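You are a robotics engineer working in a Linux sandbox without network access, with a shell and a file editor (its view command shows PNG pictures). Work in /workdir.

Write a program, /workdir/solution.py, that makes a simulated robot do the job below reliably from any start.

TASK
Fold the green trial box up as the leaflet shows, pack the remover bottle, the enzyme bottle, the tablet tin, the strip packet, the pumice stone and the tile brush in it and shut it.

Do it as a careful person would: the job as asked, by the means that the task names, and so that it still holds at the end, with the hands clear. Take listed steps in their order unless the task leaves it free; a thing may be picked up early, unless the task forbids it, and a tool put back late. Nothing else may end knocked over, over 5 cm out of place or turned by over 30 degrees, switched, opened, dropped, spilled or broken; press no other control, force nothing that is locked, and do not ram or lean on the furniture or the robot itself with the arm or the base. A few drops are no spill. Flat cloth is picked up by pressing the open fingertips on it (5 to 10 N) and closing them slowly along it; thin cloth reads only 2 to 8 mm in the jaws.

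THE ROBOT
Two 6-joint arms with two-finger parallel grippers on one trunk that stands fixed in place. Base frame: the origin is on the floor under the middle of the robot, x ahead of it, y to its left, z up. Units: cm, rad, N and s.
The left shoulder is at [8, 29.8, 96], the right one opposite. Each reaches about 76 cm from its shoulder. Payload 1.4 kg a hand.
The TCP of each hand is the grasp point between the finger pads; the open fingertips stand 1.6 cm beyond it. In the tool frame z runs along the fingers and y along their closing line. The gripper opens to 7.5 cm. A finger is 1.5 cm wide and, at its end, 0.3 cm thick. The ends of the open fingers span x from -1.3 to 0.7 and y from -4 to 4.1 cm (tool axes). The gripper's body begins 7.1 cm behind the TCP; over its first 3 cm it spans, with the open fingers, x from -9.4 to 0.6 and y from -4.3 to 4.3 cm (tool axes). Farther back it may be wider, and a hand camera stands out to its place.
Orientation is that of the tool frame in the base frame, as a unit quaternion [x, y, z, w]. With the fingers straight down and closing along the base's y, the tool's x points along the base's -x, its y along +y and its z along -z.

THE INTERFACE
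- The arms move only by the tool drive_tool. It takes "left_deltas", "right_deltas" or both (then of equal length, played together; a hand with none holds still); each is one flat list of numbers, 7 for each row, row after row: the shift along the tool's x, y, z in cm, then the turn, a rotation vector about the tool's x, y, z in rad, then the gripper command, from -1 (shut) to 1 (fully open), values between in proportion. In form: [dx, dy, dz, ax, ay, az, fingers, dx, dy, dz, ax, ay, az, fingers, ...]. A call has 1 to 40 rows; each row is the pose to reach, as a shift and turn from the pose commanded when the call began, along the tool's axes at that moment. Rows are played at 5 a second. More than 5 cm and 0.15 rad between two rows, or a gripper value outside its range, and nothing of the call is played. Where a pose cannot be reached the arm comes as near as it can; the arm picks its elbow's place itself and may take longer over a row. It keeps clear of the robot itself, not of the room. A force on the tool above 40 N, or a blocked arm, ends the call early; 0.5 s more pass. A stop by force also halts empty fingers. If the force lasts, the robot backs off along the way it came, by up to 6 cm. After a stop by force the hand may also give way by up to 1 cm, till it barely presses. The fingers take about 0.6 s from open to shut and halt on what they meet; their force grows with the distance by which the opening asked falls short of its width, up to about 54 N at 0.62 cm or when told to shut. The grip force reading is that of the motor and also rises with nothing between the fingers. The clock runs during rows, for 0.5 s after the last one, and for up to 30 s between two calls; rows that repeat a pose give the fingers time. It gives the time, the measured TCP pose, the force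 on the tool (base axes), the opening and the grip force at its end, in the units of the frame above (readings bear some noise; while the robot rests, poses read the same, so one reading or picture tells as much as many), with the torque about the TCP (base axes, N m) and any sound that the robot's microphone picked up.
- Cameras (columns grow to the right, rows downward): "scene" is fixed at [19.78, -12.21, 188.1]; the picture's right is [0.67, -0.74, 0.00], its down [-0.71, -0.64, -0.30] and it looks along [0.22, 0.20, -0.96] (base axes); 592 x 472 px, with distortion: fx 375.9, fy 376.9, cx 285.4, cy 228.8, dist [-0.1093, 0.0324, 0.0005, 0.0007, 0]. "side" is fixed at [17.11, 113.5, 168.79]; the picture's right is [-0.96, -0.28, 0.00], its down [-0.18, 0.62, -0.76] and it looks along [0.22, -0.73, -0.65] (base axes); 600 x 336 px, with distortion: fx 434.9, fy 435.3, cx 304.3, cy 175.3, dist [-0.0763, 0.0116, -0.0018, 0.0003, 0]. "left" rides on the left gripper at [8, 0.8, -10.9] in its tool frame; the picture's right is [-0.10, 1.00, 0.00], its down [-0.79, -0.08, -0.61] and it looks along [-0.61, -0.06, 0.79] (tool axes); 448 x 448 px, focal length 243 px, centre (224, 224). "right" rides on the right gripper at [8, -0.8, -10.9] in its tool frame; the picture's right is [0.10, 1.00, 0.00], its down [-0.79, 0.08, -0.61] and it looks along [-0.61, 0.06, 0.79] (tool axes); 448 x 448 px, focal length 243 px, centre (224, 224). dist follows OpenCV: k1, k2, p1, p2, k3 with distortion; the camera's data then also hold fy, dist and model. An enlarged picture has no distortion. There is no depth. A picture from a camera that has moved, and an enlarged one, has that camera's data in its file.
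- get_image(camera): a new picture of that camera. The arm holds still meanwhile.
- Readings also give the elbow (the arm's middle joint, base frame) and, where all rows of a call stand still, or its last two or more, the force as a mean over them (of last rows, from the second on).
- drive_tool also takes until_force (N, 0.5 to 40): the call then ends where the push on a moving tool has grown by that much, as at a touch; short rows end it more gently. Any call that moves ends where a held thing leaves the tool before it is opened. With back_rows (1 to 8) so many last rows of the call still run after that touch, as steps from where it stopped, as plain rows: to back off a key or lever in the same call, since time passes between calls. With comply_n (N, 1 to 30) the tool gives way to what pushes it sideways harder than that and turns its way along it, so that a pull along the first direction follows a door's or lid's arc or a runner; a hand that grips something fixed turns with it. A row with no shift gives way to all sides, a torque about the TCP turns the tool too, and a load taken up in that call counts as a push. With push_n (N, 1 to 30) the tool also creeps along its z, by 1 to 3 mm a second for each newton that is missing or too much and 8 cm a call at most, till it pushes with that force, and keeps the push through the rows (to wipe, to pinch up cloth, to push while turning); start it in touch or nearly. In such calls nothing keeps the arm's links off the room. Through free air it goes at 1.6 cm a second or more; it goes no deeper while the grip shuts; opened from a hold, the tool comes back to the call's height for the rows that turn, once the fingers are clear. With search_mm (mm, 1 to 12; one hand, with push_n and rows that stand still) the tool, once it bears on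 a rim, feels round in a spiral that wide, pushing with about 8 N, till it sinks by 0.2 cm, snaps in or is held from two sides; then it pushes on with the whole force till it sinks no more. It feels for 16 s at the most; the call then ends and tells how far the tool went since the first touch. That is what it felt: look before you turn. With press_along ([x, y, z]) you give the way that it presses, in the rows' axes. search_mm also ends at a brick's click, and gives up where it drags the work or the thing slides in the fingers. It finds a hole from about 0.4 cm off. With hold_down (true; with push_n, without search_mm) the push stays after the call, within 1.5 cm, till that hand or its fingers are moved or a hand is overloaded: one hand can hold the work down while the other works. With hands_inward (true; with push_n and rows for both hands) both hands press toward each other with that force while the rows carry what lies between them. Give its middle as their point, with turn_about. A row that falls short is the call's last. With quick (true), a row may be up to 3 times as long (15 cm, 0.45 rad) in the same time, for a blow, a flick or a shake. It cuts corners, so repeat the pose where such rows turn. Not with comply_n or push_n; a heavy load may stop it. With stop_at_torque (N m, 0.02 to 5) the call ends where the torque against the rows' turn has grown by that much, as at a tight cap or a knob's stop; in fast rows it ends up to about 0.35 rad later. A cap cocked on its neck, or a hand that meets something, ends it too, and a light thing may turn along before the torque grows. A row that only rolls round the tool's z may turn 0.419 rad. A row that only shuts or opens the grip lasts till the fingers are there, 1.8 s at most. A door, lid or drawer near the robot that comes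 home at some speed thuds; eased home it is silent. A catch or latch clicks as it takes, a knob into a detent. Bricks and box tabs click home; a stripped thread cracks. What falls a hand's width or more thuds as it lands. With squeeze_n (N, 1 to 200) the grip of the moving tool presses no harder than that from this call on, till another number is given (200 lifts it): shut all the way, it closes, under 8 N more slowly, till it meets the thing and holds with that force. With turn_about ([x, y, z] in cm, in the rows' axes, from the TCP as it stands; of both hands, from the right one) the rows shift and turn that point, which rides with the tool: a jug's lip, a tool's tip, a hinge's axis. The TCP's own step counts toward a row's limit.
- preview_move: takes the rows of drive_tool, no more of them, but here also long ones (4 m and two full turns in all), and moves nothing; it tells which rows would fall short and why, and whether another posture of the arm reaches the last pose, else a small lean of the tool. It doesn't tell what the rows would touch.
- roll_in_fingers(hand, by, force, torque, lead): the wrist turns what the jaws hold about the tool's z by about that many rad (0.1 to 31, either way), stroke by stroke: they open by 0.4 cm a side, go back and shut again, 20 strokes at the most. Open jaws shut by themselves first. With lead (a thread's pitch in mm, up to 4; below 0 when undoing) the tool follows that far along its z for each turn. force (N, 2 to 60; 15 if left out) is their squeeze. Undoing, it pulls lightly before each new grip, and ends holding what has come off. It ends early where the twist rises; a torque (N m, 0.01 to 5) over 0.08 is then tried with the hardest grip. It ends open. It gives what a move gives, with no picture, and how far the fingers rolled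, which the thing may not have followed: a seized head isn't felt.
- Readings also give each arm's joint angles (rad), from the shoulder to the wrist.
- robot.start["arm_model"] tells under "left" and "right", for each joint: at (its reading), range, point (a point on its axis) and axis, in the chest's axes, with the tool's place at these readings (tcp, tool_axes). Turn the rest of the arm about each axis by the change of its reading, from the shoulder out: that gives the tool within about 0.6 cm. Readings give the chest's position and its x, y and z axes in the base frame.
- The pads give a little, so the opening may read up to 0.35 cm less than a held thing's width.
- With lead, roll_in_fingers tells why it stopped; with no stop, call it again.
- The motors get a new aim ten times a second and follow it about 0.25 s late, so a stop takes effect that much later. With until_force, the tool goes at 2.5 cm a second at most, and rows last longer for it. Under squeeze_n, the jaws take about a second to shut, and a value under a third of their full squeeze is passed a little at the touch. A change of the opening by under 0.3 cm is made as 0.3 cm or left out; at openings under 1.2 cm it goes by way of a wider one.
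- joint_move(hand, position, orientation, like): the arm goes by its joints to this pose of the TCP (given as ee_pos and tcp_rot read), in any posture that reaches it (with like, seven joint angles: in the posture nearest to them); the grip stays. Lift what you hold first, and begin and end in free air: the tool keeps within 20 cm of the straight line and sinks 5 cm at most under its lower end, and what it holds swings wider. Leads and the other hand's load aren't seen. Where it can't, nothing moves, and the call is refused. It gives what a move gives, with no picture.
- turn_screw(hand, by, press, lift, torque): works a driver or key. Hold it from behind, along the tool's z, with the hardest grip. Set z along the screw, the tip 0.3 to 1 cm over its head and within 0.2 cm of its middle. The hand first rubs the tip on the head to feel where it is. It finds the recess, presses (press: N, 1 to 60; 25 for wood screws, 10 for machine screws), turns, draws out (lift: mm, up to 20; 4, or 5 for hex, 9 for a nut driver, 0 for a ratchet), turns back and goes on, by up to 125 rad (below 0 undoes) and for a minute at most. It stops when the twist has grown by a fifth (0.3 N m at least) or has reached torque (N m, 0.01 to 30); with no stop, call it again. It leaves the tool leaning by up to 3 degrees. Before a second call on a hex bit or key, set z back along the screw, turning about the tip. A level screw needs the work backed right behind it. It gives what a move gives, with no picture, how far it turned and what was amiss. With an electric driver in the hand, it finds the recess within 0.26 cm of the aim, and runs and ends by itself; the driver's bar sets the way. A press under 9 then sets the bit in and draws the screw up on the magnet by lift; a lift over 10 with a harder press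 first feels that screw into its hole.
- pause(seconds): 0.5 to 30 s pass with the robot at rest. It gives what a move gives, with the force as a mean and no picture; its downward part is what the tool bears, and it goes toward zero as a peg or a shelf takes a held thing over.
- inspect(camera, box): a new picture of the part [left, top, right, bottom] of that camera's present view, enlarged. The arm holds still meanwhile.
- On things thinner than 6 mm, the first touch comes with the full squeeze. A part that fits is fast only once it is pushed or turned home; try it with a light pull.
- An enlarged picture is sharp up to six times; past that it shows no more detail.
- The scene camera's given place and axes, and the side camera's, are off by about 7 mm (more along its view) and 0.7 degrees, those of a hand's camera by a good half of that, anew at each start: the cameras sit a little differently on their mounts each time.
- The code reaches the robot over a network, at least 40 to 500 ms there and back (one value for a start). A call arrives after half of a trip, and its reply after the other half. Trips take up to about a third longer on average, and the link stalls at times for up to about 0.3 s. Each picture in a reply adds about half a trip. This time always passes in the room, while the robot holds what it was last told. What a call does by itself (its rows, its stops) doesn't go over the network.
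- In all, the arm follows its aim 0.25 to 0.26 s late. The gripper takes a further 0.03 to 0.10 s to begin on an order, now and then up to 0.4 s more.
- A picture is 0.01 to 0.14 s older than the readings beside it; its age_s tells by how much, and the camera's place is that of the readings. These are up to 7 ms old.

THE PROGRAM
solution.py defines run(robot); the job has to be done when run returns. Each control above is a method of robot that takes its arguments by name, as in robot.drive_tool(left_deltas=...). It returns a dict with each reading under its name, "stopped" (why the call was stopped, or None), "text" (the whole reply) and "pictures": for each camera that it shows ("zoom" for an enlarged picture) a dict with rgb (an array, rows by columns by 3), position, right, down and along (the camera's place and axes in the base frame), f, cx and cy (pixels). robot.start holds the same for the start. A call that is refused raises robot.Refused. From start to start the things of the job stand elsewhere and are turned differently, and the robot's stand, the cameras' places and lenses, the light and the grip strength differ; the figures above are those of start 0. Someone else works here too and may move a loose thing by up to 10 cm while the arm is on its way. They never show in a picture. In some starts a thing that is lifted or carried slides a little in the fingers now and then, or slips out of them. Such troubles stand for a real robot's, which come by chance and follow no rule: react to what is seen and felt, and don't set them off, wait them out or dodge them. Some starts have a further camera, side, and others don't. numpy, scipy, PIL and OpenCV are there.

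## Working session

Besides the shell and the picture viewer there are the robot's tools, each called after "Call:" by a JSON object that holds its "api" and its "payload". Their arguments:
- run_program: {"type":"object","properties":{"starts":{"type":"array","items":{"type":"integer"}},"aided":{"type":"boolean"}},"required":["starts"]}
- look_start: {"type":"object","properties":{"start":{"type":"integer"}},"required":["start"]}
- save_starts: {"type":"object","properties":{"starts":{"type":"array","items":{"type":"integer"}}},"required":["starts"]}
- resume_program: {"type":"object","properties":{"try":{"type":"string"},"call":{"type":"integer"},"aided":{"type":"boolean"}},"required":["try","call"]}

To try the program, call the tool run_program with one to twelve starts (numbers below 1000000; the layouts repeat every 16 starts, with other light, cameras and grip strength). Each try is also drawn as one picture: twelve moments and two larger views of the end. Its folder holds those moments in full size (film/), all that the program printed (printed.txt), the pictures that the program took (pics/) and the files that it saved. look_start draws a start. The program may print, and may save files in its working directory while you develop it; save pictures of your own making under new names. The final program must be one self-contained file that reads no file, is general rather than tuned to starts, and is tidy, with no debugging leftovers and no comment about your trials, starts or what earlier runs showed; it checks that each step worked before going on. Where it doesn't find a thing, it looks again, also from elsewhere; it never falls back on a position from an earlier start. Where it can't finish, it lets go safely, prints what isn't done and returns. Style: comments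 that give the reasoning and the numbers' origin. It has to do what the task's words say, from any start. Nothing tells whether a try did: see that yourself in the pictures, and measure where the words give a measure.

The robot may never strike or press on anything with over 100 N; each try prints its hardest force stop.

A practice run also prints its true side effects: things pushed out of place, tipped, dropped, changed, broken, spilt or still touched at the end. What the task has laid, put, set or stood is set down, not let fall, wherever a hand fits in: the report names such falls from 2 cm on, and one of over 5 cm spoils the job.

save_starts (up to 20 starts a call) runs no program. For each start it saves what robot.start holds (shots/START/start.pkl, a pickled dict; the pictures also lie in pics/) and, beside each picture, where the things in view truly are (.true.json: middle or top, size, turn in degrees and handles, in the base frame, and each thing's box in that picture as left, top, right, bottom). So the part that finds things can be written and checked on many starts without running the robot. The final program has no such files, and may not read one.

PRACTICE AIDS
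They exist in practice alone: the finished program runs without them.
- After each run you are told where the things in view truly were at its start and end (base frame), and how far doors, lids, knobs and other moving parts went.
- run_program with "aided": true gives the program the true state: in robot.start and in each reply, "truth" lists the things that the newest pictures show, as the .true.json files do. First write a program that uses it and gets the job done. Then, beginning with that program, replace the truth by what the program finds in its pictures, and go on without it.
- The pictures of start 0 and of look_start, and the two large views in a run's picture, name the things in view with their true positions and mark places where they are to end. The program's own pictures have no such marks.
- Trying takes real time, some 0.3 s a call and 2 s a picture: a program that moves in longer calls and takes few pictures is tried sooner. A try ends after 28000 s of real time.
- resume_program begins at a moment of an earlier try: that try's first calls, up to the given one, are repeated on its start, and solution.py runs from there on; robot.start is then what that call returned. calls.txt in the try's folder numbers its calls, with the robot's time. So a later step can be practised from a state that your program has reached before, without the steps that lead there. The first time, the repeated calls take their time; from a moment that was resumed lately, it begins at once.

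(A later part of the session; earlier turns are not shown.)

```bash
cd /workdir && cat fold.py
```

```text
from calib import *

SIDES = {1: "far", -1: "near"}


def leaning(azimuth, tilt, spin):
    """Tool orientation with the hand leaning tilt degrees toward azimuth; spin 0 puts the camera on that side too."""
    return turn(UP, rad(azimuth)) @ turn(V, rad(tilt)) @ turn(UP, rad(spin)) @ frame(-UP, -V)


def ramp(out, lean, slant, flip):
    """Tool orientation with one pad facing the box as a ramp; slant leans the hand along the edge, camera first."""
    tilt = turn(np.cross(UP, out), rad(lean))
    return frame(tilt @ turn(out, -flip * rad(slant)) @ -UP, tilt @ out * flip)


class Arc:
    """A fingertip's way round a crease: angles (degrees) count from out toward over; radii is a table of (angle, radius)."""

    def __init__(self, hinge, out, over, *radii):
        self.hinge, self.out, self.over, self.radii = hinge, out, over, np.array(radii).T

    def ray(self, angle):
        return np.cos(rad(angle)) * self.out + np.sin(rad(angle)) * self.over

    def at(self, angle, beyond=0.0):
        return self.hinge + (np.interp(angle, *self.radii) + beyond) * self.ray(angle)

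    def angle(self, place):
        d = place - self.hinge
        return 90 + np.degrees(np.arctan2(-d @ self.out, d @ self.over))


def sweep(rig, finger, arc, goal, force, most, step=14):
    """Push a panel round its crease. Each aim lies just ahead of where the finger has really got to, and the push grows while it lags."""
    angle, more, stuck = arc.angle(finger.where()), 0.0, 0
    while angle < goal - 3 and stuck < 2:
        aim = min(angle + step, goal)
        rig.move(finger.to(arc.at(aim), force(angle) + more * arc.ray(angle + 90)), rest=1)
        last, angle = angle, arc.angle(finger.where())
        log("    sweep %.0f more %.1f" % (angle, more), finger.where() - arc.at(angle), finger.hand.felt, (finger.hand.sent - finger.hand.q)[3:5])
        stuck += more >= most and angle < last + 2
        more = np.clip(more + 2.5 * (0.7 - (angle - last) / (aim - last)), -2, most)
    return angle


def raised(box, *stages):
    """Points of the panels that stand off the table, now and at these further stages of folding."""
    points = np.vstack([Box(*box.p[:2], box.yaw, {**box.angles, **stage}).cloud() for stage in ({}, *stages)])
    return points[points[:, 2] > TABLE + 0.7]


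def holders(rig, hand, box, spots, force, walls):
    """Ranked ways for this hand to press the box down at one of the spots."""
    def options():
        for azimuth, tilt, spin in product(range(0, 360, 45), (10, 22, 34, 46), (-100, -50, 0, 50, 100)):
            finger = Finger(hand, box, leaning(azimuth, tilt, spin))
            for u, v in spots:
                press = finger.to((u, v, 0.3), force)
                q = press.joints()
                give = 1 if q is None else np.abs(hand.push(q, press.force)[3:]).max()
                if give < 0.18:
                    yield (tilt / 40) ** 2 + abs(spin) / 300 + 5 * give, (finger, np.array([u, v, 0.0]), force), [press]
    return Site([*rig.obstacles.values(), walls]).rank(options())


def hold(rig, finger, spot, force):
    rig.go(finger.to(spot + 5 * UP))
    rig.move(finger.to(spot + UP), finger.to(spot + 0.2 * UP, rows=3), finger.to(spot + 0.2 * UP, force, 4))
    rig.holder, finger.spot = finger, spot
    log("  hold", finger.hand.name, spot, finger.where() - spot, finger.hand.felt)


def let_go(rig):
    if rig.holder:
        finger, rig.holder = rig.holder, None
        place = finger.where()
        rig.move(finger.to(place, rows=3), finger.to(place + 5 * UP))


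def with_holder(rig, hand, workers, spots, force, walls):
    """The best of these ways for one hand to work while the other holds the box down, which it then does."""
    if rig.holder and rig.holder.hand is hand.other and cdist([rig.holder.spot[:2]], spots).min() < 3:
        choice = pair(workers, [Choice(rig.holder, 0, 9, hand.other.body_now())])
        if choice.margin > 0:
            return choice.result[0]
    let_go(rig)
    choice = pair(workers, holders(rig, hand.other, rig.box, spots, force, walls))
    log("PLAN", hand.name, len(workers), round(choice.score, 1), round(choice.margin, 1))
    if choice.result is None:
        raise Trouble("the hands find no room")
    hold(rig, *choice.result[1])
    return choice.result[0]


def touch_down(rig, finger, place):
    rig.go(finger.to(place + 4 * UP))
    rig.move(finger.to(place + UP), finger.to(place - 0.2 * UP, rows=4), finger.to(place - 0.2 * UP, -3 * UP, 2))
    finger.level += finger.where()[2]


def pry(rig, finger, edge, out, push, rise):
    touch_down(rig, finger, edge + 0.8 * out)
    log("  down", finger.where() - edge, "level", round(finger.level, 2))
    low = edge + 0.4 * rise * UP
    rig.move(finger.to(edge, -0.3 * push * out - 2 * UP, 3), finger.to(edge, -push * out - 2 * UP, 3), finger.to(edge, -push * out, 3),
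             finger.to(edge + rise * UP, -push * out, 12), finger.to(low, -0.6 * push * out, 4), finger.to(low, rows=3), finger.to(low + 1.2 * out))


def side_arc(hinge, out):
    return Arc(hinge, out, UP, (0, 4.95), (22, 4.75), (55, 4.6), (80, 4.1), (140, 4.2))


def side_workers(rig, hand, box, s):
    out = s * U

    def options():
        for v, slant, flip, lean in product((7, 3.5, 0, -3.5, -7), (0, 15, 30, 42), (1, -1), (18, 12)):
            finger, hinge = Finger(hand, box, ramp(out, lean, slant, flip), 7.5), 10.15 * out + v * V
            q, arc = finger.to(hinge + 5.15 * out).joints(), side_arc(hinge, out)
            if q is not None:
                yield hand.hardness(q) / 3 + (18 - lean) / 6, (finger, hinge), \
                    [finger.to(hinge + 6.2 * out), finger.to(hinge + 5.15 * out, -12 * out), *(finger.to(arc.at(a), 4.5 * arc.ray(a + 90)) for a in (60, 100, 140))]
    return Site(rig.obstacles.values(), [raised(box)]).rank(options())


def plan_side(rig, box, s):
    name, best = SIDES[s], NO_CHOICE
    walls = raised(box, {name: 60}, {name: 100}, {name: 135})
    for hand in rig.hands.values():
        workers = side_workers(rig, hand, box, s)
        if workers:
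            spots = [(-s * u, -hand.side * v) for u in (2, 6) for v in (6, 2, -2)]
            best = max(best, pair(workers, holders(rig, hand.other, box, spots, 7 * s * U - 20 * UP, walls),
                                  lambda worker, holder: abs(worker[1][1] - holder[1][1]) / 6), key=lambda c: c.score)
            log('PLAN', hand.name, len(workers), round(best.score, 1), round(best.margin, 1), best.result and [(r[1], r[0].R[:, 2]) for r in best.result])
    return best


def raise_side(rig, finger, hinge, out):
    arc = side_arc(hinge, out)
    rig.move(finger.to(arc.at(0, 1), -2 * UP, 5), finger.to(arc.at(0), -2 * UP, 4), finger.to(arc.at(0), -8 * out - 2 * UP, 3),
             *(finger.to(arc.at(a), -push * out + 2 * UP, 3) for a, push in ((8, 8), (18, 8), (30, 6))))
    sweep(rig, finger, arc, 150, lambda a: 4 * arc.ray(a + 90) - np.interp(a, (30, 60), (3, 0)) * arc.ray(a), 5)
    rig.pause(8)
    rig.move(*(finger.to(arc.at(a), rows=2) for a in range(130, 60, -15)), finger.to(hinge + 3 * out + 8 * UP))


def overbend(rig, finger, arc, push, seconds):
    """The ears' corners stop a side at 135 degrees; pressed on beyond that, it springs back to upright."""
    rig.move(finger.to(arc.at(148), push * arc.ray(238), 5), rest=2)
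    rig.pause(seconds)
    log("  overbent", push, arc.angle(finger.where()), LOOK[0]("side"))
    rig.move(*(finger.to(arc.at(a), rows=2) for a in range(130, 69, -15)), finger.to(arc.at(70, 2) + 2 * UP))


def bend_side_again(rig, s, pushes):
    box, out, hand = rig.box, s * U, rig.right

    def options():
        for v, slant, flip, lean in product((-7, -3.5, 0), (0, 15, 30), (1, -1), (15, 5, -5)):
            finger, arc = Finger(hand, box, ramp(out, lean, slant, flip), 7.5), side_arc(10.15 * out + v * V, out)
            yield slant / 30 + (15 - lean) / 20, (finger, arc), [finger.to(arc.at(70, 2) + 2 * UP), finger.to(arc.at(100)), finger.to(arc.at(148), 14 * arc.ray(238))]
    finger, arc = with_holder(rig, hand, Site(rig.obstacles.values(), [raised(box)]).rank(options()), [(-s * 3, 5), (0, 5)], 4 * out - 18 * UP, raised(box, {SIDES[s]: 145}))
    rig.go(finger.to(arc.at(70, 2) + 2 * UP))
    for push in pushes:
        rig.move(finger.to(arc.at(62)), *(finger.to(arc.at(a), (a - 70) / 15 * arc.ray(a + 90), 2) for a in range(80, 141, 15)), rest=0)
        overbend(rig, finger, arc, push, 4)
        log("  rest", LOOK[0]("side"))
        if LOOK[1](SIDES[s]) > 87.5:
            break


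def fold_side(rig, s):
    (finger, hinge), holder = plan_side(rig, rig.box, s).result
    out = s * U
    hold(rig, *holder)
    pry(rig, finger, hinge + 5.15 * out, out, 12, 2.8)
    raise_side(rig, finger, hinge, out)
    rig.box.angles[SIDES[s]] = 80
    let_go(rig)


def plan_carry(rig, s, target):
    box = rig.box

    def options():
        for hand, v, slant, flip in product(rig.hands.values(), (-4, 0, 4), (0, 20), (1, -1)):
            R, grip = ramp(s * U, 0, slant, flip), np.array([10.15 * s, v, 3.4])
            here, there = Finger(hand, box, R, 4.0, (0, 0, 0)), Finger(hand, target, R, 4.0, (0, 0, 0))
            yield abs(v) / 10 + slant / 50, (here, there, grip), [here.to(grip + 0.5 * s * U), here.to(grip + 5 * UP), there.to(grip), there.to(grip + 5 * UP)]
    return Site(rig.obstacles.values()).choose(options())


def carry_box(rig, s, target):
    choice = plan_carry(rig, s, target)
    here, there, grip = choice.result
    log("carry", here.hand.name, grip, round(choice.margin, 1))
    lean = 0.6 * s * U
    rig.go(here.to(grip + lean + 5 * UP))
    rig.move(here.to(grip + lean), here.to(grip, width=0, rows=5))
    log("  gripped", here.hand.width)
    rig.move(there.to(grip + 0.2 * UP, width=0), there.to(grip, width=0), speed=5)
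    rig.box.place(*target.p[:2], target.yaw)
    rig.move(there.to(grip + lean, rows=4), there.to(grip + lean + 5 * UP))


def pad_side(R, out):
    """Which finger (the sign of the tool's y) lies toward out."""
    return np.sign(R[:, 1] @ out)


def overhang(R, side, direction, height):
    """How far a finger stands out from its pad's end in a level direction, up to this height above it."""
    edges = np.array([(x, side * y, -1) for x in (-1, 0) for y in (0, 0.27)]) @ R.T
    corners = np.array([(x, side * y, 0) for x in (-0.75, 0.75) for y in (0, 0.3)]) @ R.T
    return (corners @ direction).max() + height * max(0, (edges @ direction / np.maximum(edges[:, 2], 0.1)).max())


def fold_ear(rig, s, e):
    box, side, out = rig.box, SIDES[s], s * U
    name, hand = side + (" back ear" if e > 0 else " front ear"), rig.left if e > 0 else rig.right
    hinge = np.array([s * (10.15 + 1.8 / np.tan(rad(box.angles[side]))), 8.8 * e, 1.8])
    arc, start = Arc(hinge, e * V, -out, (0, 4.2), (60, 4.2), (100, 3.8)), box.angles.get(name, 0) - 25

    def place(finger, angle):
        ahead = arc.ray(angle + 90)
        return arc.at(angle) - overhang(finger.R, pad_side(finger.R, out), ahead, 3.2) * ahead

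    def options():
        for lean, slant, flip, twist in product((0, 8), (0, 15, 30), (1, -1), (-20, 0, 20)):
            R = turn(UP, rad(twist)) @ ramp(out, lean, slant, flip)
            finger = Finger(hand, box, R, 7.5, (-0.1, 3.75 * pad_side(R, out), TIP))
            cost = sum(overhang(R, pad_side(R, out), arc.ray(a + 90), 3.2) for a in (0, 0, 0, 25, 50, 100, 155))
            yield cost / 2, finger, [finger.to(place(finger, a)) for a in (start, 45, 100, 155)]
    walls = raised(box, {name: 90})
    finger = with_holder(rig, hand, Site(rig.obstacles.values(), [walls]).rank(options()), [(0, -14 * e), (-4, -14 * e)], -12 * UP, walls)
    log("ear", name, finger.R[:, 0], finger.R[:, 2])
    rig.go(finger.to(place(finger, start) + 5 * UP))
    rig.move(finger.to(place(finger, start)), *(finger.to(place(finger, a), arc.ray(a + 90)) for a in np.linspace(start + 20, 155, 10)), rest=12)
    log("  at", finger.where() - place(finger, 155), hand.felt)
    rig.move(*(finger.to(place(finger, a)) for a in (135, 115, 95, 75)), finger.to(place(finger, 70) + 5.5 * UP))
    box.angles[name] = 90


def nudge_side(rig, s):
    """Folding its ears leaves a side leaning out, where the crease's friction keeps it: push it upright till the ears meet the floor."""
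    box, out, hand = rig.box, s * U, rig.holder.hand.other

    def options():
        for v, lean, slant, flip in product((-6, -3, 0, 3, 6), (5, -8, -20), (0, 15, 30), (1, -1)):
            R = ramp(out, lean, slant, flip)
            finger, place = Finger(hand, box, R, 5.0, (0, 2.5 * pad_side(R, out), TIP)), (10.3 + 0.03 * max(-lean, 0)) * out + v * V + 3.4 * UP
            yield slant / 30 + abs(lean - 5) / 20, (finger, place), [finger.to(place + 2.8 * out + 4 * UP), finger.to(place + 2.8 * out), finger.to(place, -3 * out)]
    finger, place = with_holder(rig, hand, Site(rig.obstacles.values(), [raised(box)]).rank(options()), [(0, 4 * hand.other.side)], -16 * UP, raised(box))
    rig.go(finger.to(place + 2.8 * out + 4 * UP))
    rig.move(finger.to(place + 2.8 * out), finger.to(place, -3 * out, 5), rest=4)
    log("  nudged", finger.where() - place, LOOK[0]("roll"))
    rig.move(finger.to(place + 2.5 * out, rows=4), finger.to(place + 2.5 * out + 4 * UP))


def get_under(rig, e, length, rise, push, depth, course, stages, spots):
    """Pry the blank's front (e = -1) or back end off the table, and slide a pad under it as a ramp."""
    box, out, hand = rig.box, e * V, rig.left if e > 0 else rig.right

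    def options():
        for u, slant, flip, lean in product((0, -2.5, 2.5), (0, 15, 30), (1, -1), (45, 38)):
            steep, flat = (Finger(hand, box, ramp(out, a, slant, flip), 7.5) for a in (18, lean))
            edge = (9.15 + length) * out + u * U
            q = steep.to(edge).joints()
            if q is not None:
                yield hand.hardness(q) / 3 + (45 - lean) / 7 + slant / 30, (steep, flat, edge), \
                    [steep.to(edge + 1.3 * out), steep.to(edge, -push * out), flat.to(edge + out), flat.to(edge - depth * out), *course(flat, u)]
    steep, flat, edge = with_holder(rig, hand, Site(rig.obstacles.values(), [raised(box)]).rank(options()), spots, 4 * out - 18 * UP, raised(box, *stages))
    log("end", edge, flat.R[:, 0], flat.R[:, 2])
    pry(rig, steep, edge, out, push, rise)
    log("  pried", LOOK[0]("pried"))
    flat.level = steep.level
    rig.move(flat.to(edge + 1.2 * out + UP), flat.to(edge + out, -3 * UP, 4))
    flat.level += flat.where()[2]
    rig.move(flat.to(edge + 0.1 * UP, rows=3), flat.to(edge - depth * out + 0.3 * UP, -0.45 * push * out + 0.2 * push * UP, 8))
    log("  under", flat.where() - edge, hand.felt, LOOK[0]("under"))
    return flat, edge[0]


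def raise_front(rig):
    def arc(u):
        return Arc(np.array([u, -9.15, 0]), -V, UP, (0, 7.4))
    finger, u = get_under(rig, -1, 11.14, 5.2, 8, 3.7, lambda finger, u: [finger.to(arc(u).at(a)) for a in (45, 95)],
                          [{"front": 45}, {"front": 90}], [(u, 4) for u in (-3, 0, 3)])
    way = arc(u)
    rig.move(*(finger.to(way.at(a), 3 * way.ray(a + 90)) for a in range(15, 88, 12)), rest=14)
    log("  up", finger.where() - way.at(87), LOOK[0]("up"))
    rig.move(*(finger.to(way.at(a)) for a in (75, 60, 45)), finger.to(way.at(35, 5)))
    rig.box.angles["front"] = 52


LOOK = [lambda name: None, lambda name: 90]


def roll_over(rig):
    box, hand = rig.box, rig.right
    arc = Arc(-9.15 * V, -V, UP, (0, 9.7))
    course = [(*arc.at(a)[1:], 3, 20, (a - 50) / 20 * arc.ray(a + 90)) for a in (65, 90)]
    course += [(-7.6, 9.3, 5, 15, (0, 2.5, -2)), (-6.2, 8.2, 6, 8, (0, 1, -4)), (-5.5, 6.8, 5.6, 4, (0, 0, -5)), (-5.3, 5.4, 5, 0, (0, -1, -6)),
               (-5.4, 4.0, 4.3, 0, (0, -1, -6)), (-5.6, 2.5, 3.9, 0, (0, 0, -6)), (-5.7, 1.1, 3.8, 0, (0, 0, -4)), (-7.2, 1.2, 2.3, 0, (0, 0, -2))]

    def way(u, slant, flip):
        finger = Finger(hand, box, ramp(-V, 0, slant, flip))
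        start = box.angles["front"] - 18
        return [finger.to((u, v, z), force, 3, ramp(-V, lean, slant, flip), width, (-0.1, pad_side(finger.R, V) * width / 2, TIP))
                for v, z, width, lean, force in [(*arc.at(start, 3)[1:], 3, 20, (0, 0, 0)), (*arc.at(start)[1:], 3, 20, (0, 0, 0))] + course]

    def options():
        for u, slant, flip in product((0, -2), (0, 12, 24), (1, -1)):
            waypoints = way(u, slant, flip)
            yield abs(u) / 4 + slant / 24, waypoints, waypoints[1::2]
    walls = raised(box, {"front": 90}, {"front": 90, "top": 90})
    waypoints = with_holder(rig, hand, Site(rig.obstacles.values()).rank(options()), [(u, 4) for u in (-3, 0, 3)], -16 * UP, walls)
    rig.go(waypoints[0])
    finger = Finger(hand, box, box.R.T @ waypoints[-1].R, 0.0, (0, 0, TIP))
    def rep(n): log("  roll", n, finger.where(), hand.width, rig.reply["right_gripper_force"], hand.felt, LOOK[0]("roll"))
    rig.clicks, u = 0, box.local(waypoints[-1].place)[0]
    low, top = np.array([u, -8.8, 1.3]), np.array([u, -8.8, 5.6])
    rig.move(*waypoints[1:], finger.to(low, rows=3), rest=4); rep("shut")
    for squeeze in (16, 26, 12):
        rig.move(finger.to(low, width=1.7, rows=3), finger.to(low, rows=2), rest=5, squeeze_n=squeeze); rep("light")
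        rig.move(finger.to(low, -22 * UP, 4), finger.to(low, -22 * UP, 2), finger.to(low, rows=3)); rep("drag")
        rig.move(finger.to(low, width=2.5, rows=2), finger.to(top + 1.5 * UP, width=2.5), finger.to(top + UP, rows=3),
                 finger.to(top, -16 * UP, 5), finger.to(top, -16 * UP, 2), finger.to(top, rows=3), finger.to(top + 1.5 * UP, width=2.5), squeeze_n=200); rep("pressed")
        if rig.clicks >= 2:
            break
        rig.move(finger.to(low, width=2.5))
    box.angles.update(front=90, top=85, inner=95)


def on_panel(angles, name, point, R):
    """A place and a tool orientation that are given on the flat blank, once it is folded to these angles."""
    turned, shift = panel_poses(angles)[name]
    return turned @ np.array(point, float) + shift, turned @ R


def raise_back(rig):
    def carried(finger, u, back, tension=0.0, width=0.0, rows=1, draw=0.0):
        lean = np.degrees(np.arcsin(-finger.R[2, 1] * pad_side(finger.R, V)))
        angles = {"back": back, "flap": max(90 - abs(lean) - back, -4)}
        place, R = on_panel(angles, "flap", (u, 33.4 + draw, 0), turn(U, rad(abs(lean) - 90)) @ finger.R)
        return finger.to(place, tension * (np.cos(rad(back)) * V + np.sin(rad(back)) * UP), rows, R, width, (0, 0, TIP))
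    finger, u = get_under(rig, 1, 26.97, 9.5, 6, 2.2, lambda finger, u: [carried(finger, u, a, 4) for a in (20, 55, 92)],
                          [{"back": 50}, {"back": 90, "lid": 12}], [(u, v) for u in (-3, 0, 3) for v in (0, -3)])
    arc = Arc(np.array([u, 9.15, 0]), V, UP, (0, 24.3))
    rig.move(*(finger.to(arc.at(a), UP - V, 2) for a in (6, 12, 18))); log("  lifted", LOOK[0]("back"))
    rig.move(carried(finger, u, 19, rows=5), rest=3); log("  pinched", finger.hand.width, LOOK[0]("back"))
    rig.move(*(carried(finger, u, a, 4) for a in range(20, 57, 6))); log("  half", finger.hand.felt, LOOK[0]("back"))
    rig.move(*(carried(finger, u, a, 4) for a in range(62, 93, 6)), rest=15); log("  up", finger.hand.felt, LOOK[0]("back"))
    rig.move(*(carried(finger, u, a) for a in range(86, 55, -6)), carried(finger, u, 55, width=4, rows=3), carried(finger, u, 55, width=4, draw=6))
    rig.box.angles["back"] = 54
```

```bash
cd /workdir && cat rig.py
```

```text
from vis import *

NO_FORCE = np.zeros(6)
PARK = np.array([-0.8, 0.1, 1.6, 1.3, 1.57, 0.0])


Body = namedtuple("Body", "centres aimed radii slack")
Choice = namedtuple("Choice", "result score margin swept")
NO_CHOICE = Choice(None, -99, -99, None)
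ARM_GAP = 1.2


def mutual_gap(a, b):
    return (np.minimum(cdist(a.centres, b.centres), cdist(a.aimed, b.aimed)) - a.radii[:, None] - b.radii).min()


class Hand(Arm):
    def __init__(self, name, start):
        super().__init__(start["arm_model"][name], np.array(start["chest position"]))
        self.name = name
        self.side = 1 if name == "left" else -1
        self.lag_middle = np.array([0, -2, -3, 1, 0, 0]) / 1000
        self.lag_half = np.array([5.5, 27, 16, 11, 13, 13]) / 1000
        self.backlash = np.array([3, 1, 0.5, 1, 2, 1.5]) / 1000
        self.way = np.zeros(6)
        self.q = np.array(start[name + "_joint angles"])[JOINTS]
        self.goal, self.sent = self.q.copy(), self.q.copy()
        self.opening = self.width = start[name + "_width"]
        self.force, self.felt = NO_FORCE, np.zeros(3)
        self.set_error(np.zeros(18))
        view = View(start["pictures"][name])
        R = Rotation.from_quat(start[name + "_tcp_rot"]).as_matrix()
        self.mount = R.T @ (view.p - start[name + "_ee_pos"]), R.T @ view.R
        self.shots, self.load = [], None

    def set_error(self, x):
        self.error = np.array(x)
        self.base_turn, self.camera_turn = rotmat(x[6:9]), rotmat(x[15:18])
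        self.base_shift = self.points[0] - self.base_turn @ self.points[0] + x[9:12]

    def true_chain(self, q):
        p, R, points, axes = self.chain(q + self.error[:6])
        B = self.base_turn
        return B @ p + self.base_shift, B @ R, points @ B.T + self.base_shift, axes @ B.T

    def pose(self, q):
        return self.true_chain(q)[:2]

    def ik(self, p, R):
        q = self.inverse(self.base_turn.T @ (p - self.base_shift), self.base_turn.T @ R)
        return None if q is None else q - self.error[:6]

    def links_now(self):
        return self.q - self.way * self.backlash

    def now(self):
        return self.pose(self.links_now())

    def camera(self, q):
        p, R = self.pose(q)
        return p + R @ (self.mount[0] + self.error[12:15]), R @ self.mount[1] @ self.camera_turn

    def push(self, q, load):
        """How far the joints' aims must lie beyond q for the tool to exert this force (N) and moment about the TCP (N cm)."""
        if not load.any():
            return 0.0
        p, _, points, axes = self.true_chain(q)
        return (cross(axes, p - points) @ load[:3] + axes @ load[3:]) / 100 / STIFFNESS

    def hardness(self, q):
        """Upright stiffness at the TCP (N/cm): the higher, the more the joints' friction upsets a light touch."""
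        p, _, points, axes = self.true_chain(q)
        J = cross(axes, p - points).T
        return np.linalg.inv(J / (100 * STIFFNESS) @ J.T)[2, 2]

    def body(self, q, width, force=NO_FORCE):
        """The arm's spheres where they truly are, and where the controller takes its aim to be."""
        aim = q + self.push(q, force)
        (centres, radii), (aimed, _) = spheres(self.true_chain(q), width), spheres(self.chain(aim), width)
        stops = min(np.minimum(a - self.limits[:, 0], self.limits[:, 1] - a).min() for a in (q, aim)) - 0.03
        return Body(centres, aimed, radii, min(20 * stops, plate_gap(aimed, radii) - 0.9, plate_gap(centres, radii) + 0.3))

    def body_now(self):
        return self.body(self.goal, self.opening, self.force)


class Frame:
    """Axes that lie on the table."""

    def __init__(self, x=0.0, y=0.0, yaw=0.0):
        self.place(x, y, yaw)

    def place(self, x, y, yaw):
        self.p, self.yaw, self.R = np.array([x, y, TABLE]), yaw, turn(UP, yaw)

    def at(self, *place):
        return self.p + self.R @ np.array(place, float)

    def local(self, points):
        return (points - self.p) @ self.R


def panel_cloud(outline, spacing=0.9):
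    polygon = np.array(outline, np.float32)
    lo, hi = polygon.min(0), polygon.max(0)
    grid = [(u, v) for u in np.linspace(lo[0], hi[0], int((hi[0] - lo[0]) / spacing) + 2)
            for v in np.linspace(lo[1], hi[1], int((hi[1] - lo[1]) / spacing) + 2)]
    return np.array([(u, v, 0) for u, v in grid if cv2.pointPolygonTest(polygon, (float(u), float(v)), True) > -0.2])


PANEL_CLOUDS = {name: panel_cloud(panel[3]) for name, panel in PANELS.items()}


class Box(Frame):
    def __init__(self, x, y, yaw, angles={}):
        super().__init__(x, y, yaw)
        self.angles = dict(angles)

    def seen_from(self, view):
        return view.R.T @ self.R, view.R.T @ (self.p - view.p)

    def cloud(self, names=PANELS):
        poses = panel_poses(self.angles)
        return np.vstack([PANEL_CLOUDS[n] @ poses[n][0].T + poses[n][1] for n in names]) @ self.R.T + self.p


class To:
    """A waypoint: where a point of the tool is to be, the tool's orientation, its opening and the force it exerts."""

    def __init__(self, hand, place, R, point, width, force, rows):
        self.hand, self.place, self.R, self.point = hand, place, R, point
        self.width, self.force, self.rows = width, np.r_[force, cross(R @ point, force)], rows

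    def joints(self):
        return self.hand.ik(self.place - self.R @ self.point, self.R)


def tip_corners(width):
    return np.array([(x, s * (width / 2 + t), TIP) for x in (-0.85, 0.65) for t in (0, 0.3) for s in (1, -1)])


def lowest(R, width):
    """The fingertip's corner that is nearest the table, in the tool frame."""
    C = tip_corners(width)
    return C[np.argmin(C @ R[2])]


class Finger:
    """A point of a hand, steered in a frame on the table."""

    def __init__(self, hand, frame, R, width=0.0, point=None):
        self.hand, self.frame, self.R, self.width = hand, frame, R, width
        self.point = lowest(R, width) if point is None else np.array(point, float)
        self.level = 0.0

    def to(self, place, force=(0, 0, 0), rows=1, R=None, width=None, point=None):
        F = self.frame
        return To(self.hand, F.at(*place) + self.level * UP, F.R @ (self.R if R is None else R),
                  self.point if point is None else np.array(point, float), self.width if width is None else width,
                  F.R @ np.array(force, float), rows)

    def where(self, point=None):
        p, R = self.hand.now()
        return self.frame.local(p + R @ (self.point if point is None else point)) - self.level * UP


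class Cloud:
    def __init__(self, *parts):
        self.tree = cKDTree(np.vstack([*parts, [0, 0, -1000]]))

    def gap(self, centres, radii):
        return (self.tree.query(centres, distance_upper_bound=12)[0] - radii).min()


def subdivided(rows):
    """The rows with others put between them, so that no step passes the drive's limits of 5 cm and 0.15 rad."""
    fine = {hand: [(hand.sent, hand.opening, hand.goal, hand.way, hand.force)] for hand in rows}
    for step in zip(*rows.values()):
        parts = 1
        for hand, row in zip(rows, step):
            (p0, R0), (p1, R1) = hand.chain(fine[hand][-1][0])[:2], hand.chain(row[0])[:2]
            parts = max(parts, int(max(np.linalg.norm(p1 - p0) / 4.6, np.linalg.norm(rotvec(R0.T @ R1)) / 0.14)) + 1)
        for hand, row in zip(rows, step):
            last = fine[hand][-1]
            fine[hand] += [tuple(a + (b - a) * i / parts for a, b in zip(last, row)) for i in range(1, parts + 1)]
    return {hand: r[1:] for hand, r in fine.items()}


class Rig:
    def __init__(self, robot):
        self.robot = robot
        self.hands = {h: Hand(h, robot.start) for h in HANDS}
        self.left, self.right = self.hands["left"], self.hands["right"]
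        self.left.other, self.right.other = self.right, self.left
        self.fixed = {c: View(p) for c, p in robot.start["pictures"].items() if c not in HANDS}
        self.box, self.holder, self.obstacles, self.clicks = None, None, {}, 0

    def read(self, reply):
        self.reply = reply
        self.clicks += str(reply.get("heard")).count("click")
        for h, hand in self.hands.items():
            hand.q = np.array(reply[h + "_joint angles"])[JOINTS]
            hand.width = reply[h + "_width"]
            hand.felt = np.array(reply.get(h + "_mean force", reply[h + "_wrist_force"]))

    def pause(self, seconds):
        self.read(self.robot.pause(seconds=seconds))

    def play(self, paths, rest=2, dither=0, period=1, **options):
        """paths: hand -> rows of (joint angles, opening, force)."""
        count = max(map(len, paths.values())) + rest
        rows = {}
        for hand, path in paths.items():
            last, way, rows[hand] = hand.links_now(), hand.way, []
            for k, (q, width, force) in enumerate(path + [path[-1]] * (count - len(path))):
                way = np.clip(way + (q - last) / 0.002, -1, 1)
                shake = dither * (-1) ** (k // period) * (k < count - 1) * np.array([1, 1, -1, 1, 1, 1])
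                sent = q + hand.lag_middle + (shake if dither else way) * hand.lag_half + way * hand.backlash + hand.push(q, force)
                rows[hand].append((np.clip(sent, hand.limits[:, 0] + 0.005, hand.limits[:, 1] - 0.005), width, q, way, force))
                last = q
        while rows[hand]:
            rows = self.send(subdivided(rows), options)

    def send(self, rows, options):
        """Play as many of the rows as one call takes; returns those that are left."""
        deltas = {}
        for hand, r in rows.items():
            p0, R0 = hand.chain(hand.sent)[:2]
            flat = []
            for row in r[:40]:
                p, R = hand.chain(row[0])[:2]
                flat += [*(R0.T @ (p - p0)), *rotvec(R0.T @ R), np.clip(row[1] / 3.75 - 1, -1, 1)]
            deltas[hand.name + "_deltas"] = [float(x) for x in flat]
        reply = self.robot.drive_tool(**deltas, **options)
        self.read(reply)
        stopped, row = reply["stopped"], re.search(r"row (\d+)", reply["stopped"] or "")
        played = int(row[1]) if row else 40
        for hand, r in rows.items():
            hand.sent, hand.opening, hand.goal, hand.way, hand.force = r[:played][-1]
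            if stopped:
                hand.sent, hand.goal, hand.force = hand.q.copy(), hand.q.copy(), NO_FORCE
        short = [f"{k}: {v}" for k, v in reply.items() if "out of reach" in k]
        if stopped or short:
            log("STOP", stopped, short, [(h.name, h.felt, round(mutual_gap(h.body_now(), h.other.body_now()), 1), round(h.body_now().slack, 1)) for h in self.hands.values()])
            # Card that gives way between the fingers is taken for a thing that has dropped out of them.
            if not stopped or "left the tool" not in stopped or any(hand.load for hand in rows):
                raise Trouble(stopped or "a pose was out of reach")
        return {hand: r[played:] for hand, r in rows.items()}

    def line(self, hand, waypoints, speed):
        (p, R), width, force, point, rows = hand.pose(hand.goal), hand.opening, hand.force, waypoints[0].point, []
        place = p + R @ point
        for w in waypoints:
            spin = rotvec(R.T @ w.R)
            n = max(w.rows, int(np.ceil(max(np.linalg.norm(w.place - place), 12 * np.linalg.norm(spin)) / (speed / 5) - 1e-6)))
            for t in np.arange(1, n + 1) / n:
                r = R @ rotmat(t * spin)
                q = hand.ik(place + t * (w.place - place) - r @ (point + t * (w.point - point)), r)
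                if q is None or (q < hand.limits[:, 0] - 0.05).any() or (q > hand.limits[:, 1] + 0.05).any():
                    raise Trouble(f"the {hand.name} arm can't reach {np.round(w.place, 1)}")
                rows.append((q, width + t * (w.width - width), force + t * (w.force - force)))
            place, R, width, force, point = w.place, w.R, w.width, w.force, w.point
        return rows

    def move(self, *waypoints, speed=8.0, **options):
        """Straight lines through the waypoints of one or both hands; speed in cm/s."""
        ways = {}
        for w in waypoints:
            ways.setdefault(w.hand, []).append(w)
        self.play({hand: self.line(hand, w, speed) for hand, w in ways.items()}, **options)

    def swing(self, routes, width):
        """Move in joint space through free air; routes: hand -> joint angles to pass through."""
        paths = {}
        for hand, stops in routes.items():
            path, last = paths.setdefault(hand, []), hand.goal
            for q in stops:
                n = int(np.max(np.abs(q - last) / [.09, .09, .1, .13, .13, .135])) + 1
                steps = np.arange(1, n + 1) / n
                if q is stops[-1]:
                    steps = 1 - (1 - np.arange(1, n + 4) / (n + 3)) ** 1.5
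                path += [(last + t * (q - last), width, NO_FORCE) for t in steps]
                last = q
        self.play(paths, rest=2)

    def surroundings(self):
        return Cloud(*self.obstacles.values(), *([self.box.cloud()] if self.box else []))

    def travel(self, hand, q, width=None):
        """Swing to q by the first of several routes that keeps clear of everything."""
        width = hand.opening if width is None else width
        wide = max(width, hand.opening)
        cloud, other = self.surroundings(), hand.other.body_now()

        def gaps(q):
            centres, _, radii, slack = body = hand.body(q, wide)
            return np.array([cloud.gap(centres, radii), (centres[:, 2] - radii).min() - TABLE, mutual_gap(body, other) - 1, slack + 1.5])

        ends = [(end, np.minimum(gaps(end) - 0.3, 2.0)) for end in (hand.goal, q)]

        def shortfall(stops, enough):
            worst = 0.0
            for a, b in zip([hand.goal] + stops, stops):
                for t in np.linspace(0, 1, int(np.abs(b - a).max() / 0.05) + 2)[1:]:
                    at = a + t * (b - a)
                    need = np.minimum(*(least + 5 * np.abs(at - end).max() for end, least in ends))
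                    worst = max(worst, (np.minimum(need, 2.0) - gaps(at)).max())
                    if worst > enough:
                        return worst
            return worst

        def lifted(q, height, back):
            p, R = hand.pose(q)
            above = hand.ik(p + height * UP - back * R[:, 2], R)
            return [] if above is None else [np.clip(above, hand.limits[:, 0] + 0.06, hand.limits[:, 1] - 0.06)]

        def routes():
            yield []
            rng = np.random.default_rng(0)
            high = (hand.goal + q) / 2 * [1, 0, 0, 0, 0.5, 1] + [0, 0.05, 1.5, 1.0, 0.785, 0]
            for middle in [[], [high]] + [[high + rng.normal(0, [.4, .2, .3, .4, .3, .3])] for _ in range(25)]:
                for height, back in ((3, 3), (8, 0), (2, 8), (15, 0)):
                    yield lifted(hand.goal, height, back) + middle + lifted(q, height, back)

        best = 1e9, None
        for via in routes():
            best = min(best, (shortfall(via + [q], best[0]), via + [q]), key=lambda b: b[0])
            if best[0] <= 0:
                break
        log("   travel", hand.name, q, "vias", len(best[1]) - 1, "short", round(best[0], 1))
        if best[0] > 2.0:
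            raise Trouble(f"the {hand.name} arm has no free way")
        self.swing({hand: best[1]}, width)

    def go(self, waypoint):
        q = waypoint.joints()
        if q is None or waypoint.hand.body(q, waypoint.width).slack < -1:
            raise Trouble(f"the {waypoint.hand.name} arm can't reach {np.round(waypoint.place, 1)}")
        other = waypoint.hand.other
        if not (self.holder and self.holder.hand is other) and mutual_gap(waypoint.hand.body(q, waypoint.width), other.body_now()) < 6:
            self.park(other)
        self.travel(waypoint.hand, q, waypoint.width)

    def park(self, hand):
        self.travel(hand, PARK)

    def look(self, camera, box=None):
        reply = self.robot.get_image(camera=camera) if box is None else self.robot.inspect(camera=camera, box=[int(b) for b in box])
        view = View(next(iter(reply["pictures"].values())))
        if camera in HANDS:
            view.q = self.hands[camera].links_now()
            view.p, view.R = self.hands[camera].camera(view.q)
        else:
            view.p, view.R = self.fixed[camera].p, self.fixed[camera].R
        view.camera = camera
        return view

    def zoom(self, camera, points, margin=6):
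        whole = self.fixed[camera]
        px = whole.project(points)
        size = np.array(whole.rgb.shape[1::-1])
        return self.look(camera, [*np.clip(px.min(0) - margin, 0, size - 20), *np.clip(px.max(0) + margin, 20, size)])


class Site:
    """What a step's hands have to keep clear of: the walls may be touched by the fingers only."""

    def __init__(self, obstacles, walls=(), other=None):
        self.obstacles, self.walls, self.other = Cloud(*obstacles), Cloud(*walls), other

    def rate(self, cost, result, waypoints):
        """The least room (cm) that these waypoints leave to stops, plate, table and obstacles, and what that is worth."""
        least, bodies = 9.0, []
        for w in waypoints:
            q = w.joints()
            if q is None:
                return NO_CHOICE
            centres, _, radii, slack = body = w.hand.body(q, w.width, w.force)
            least = min(least, slack, (centres[8:, 2] - radii[8:]).min() - TABLE - 0.3)
            if least > -1.5:
                least = min(least, self.obstacles.gap(centres, radii) - 0.5, self.walls.gap(centres[8:], radii[8:]),
                            mutual_gap(body, self.other) - ARM_GAP if self.other else 9)
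            if least <= -1.5:
                return NO_CHOICE
            bodies.append(body)
        swept = Body(*(np.concatenate(part) for part in list(zip(*bodies))[:3]), least)
        return Choice(result, worth(least) - cost, least, swept)

    def rank(self, options):
        """options: (cost, result, waypoints)."""
        return sorted((c for c in (self.rate(*o) for o in options) if c.result is not None), key=lambda c: -c.score)

    def choose(self, options):
        best = NO_CHOICE
        for option in sorted(options, key=lambda o: o[0]):
            if -option[0] <= best.score:
                break
            best = max(best, self.rate(*option), key=lambda c: c.score)
        return best


def worth(margin):
    return -2 * max(1.5 - margin, 0) - 8 * max(-margin, 0)


def pair(firsts, seconds, cost=lambda a, b: 0):
    """The best two choices, one of each ranked list, that keep clear of each other."""
    best = NO_CHOICE
    for a in firsts:
        for b in seconds:
            if a.score + b.score <= best.score:
                break
            score = a.score + b.score - cost(a.result, b.result)
            if score > best.score:
                gap = mutual_gap(a.swept, b.swept) - ARM_GAP
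                if gap > -1 and score + worth(gap) > best.score:
                    best = Choice((a.result, b.result), score + worth(gap), min(a.margin, b.margin, gap), None)
    return best
```

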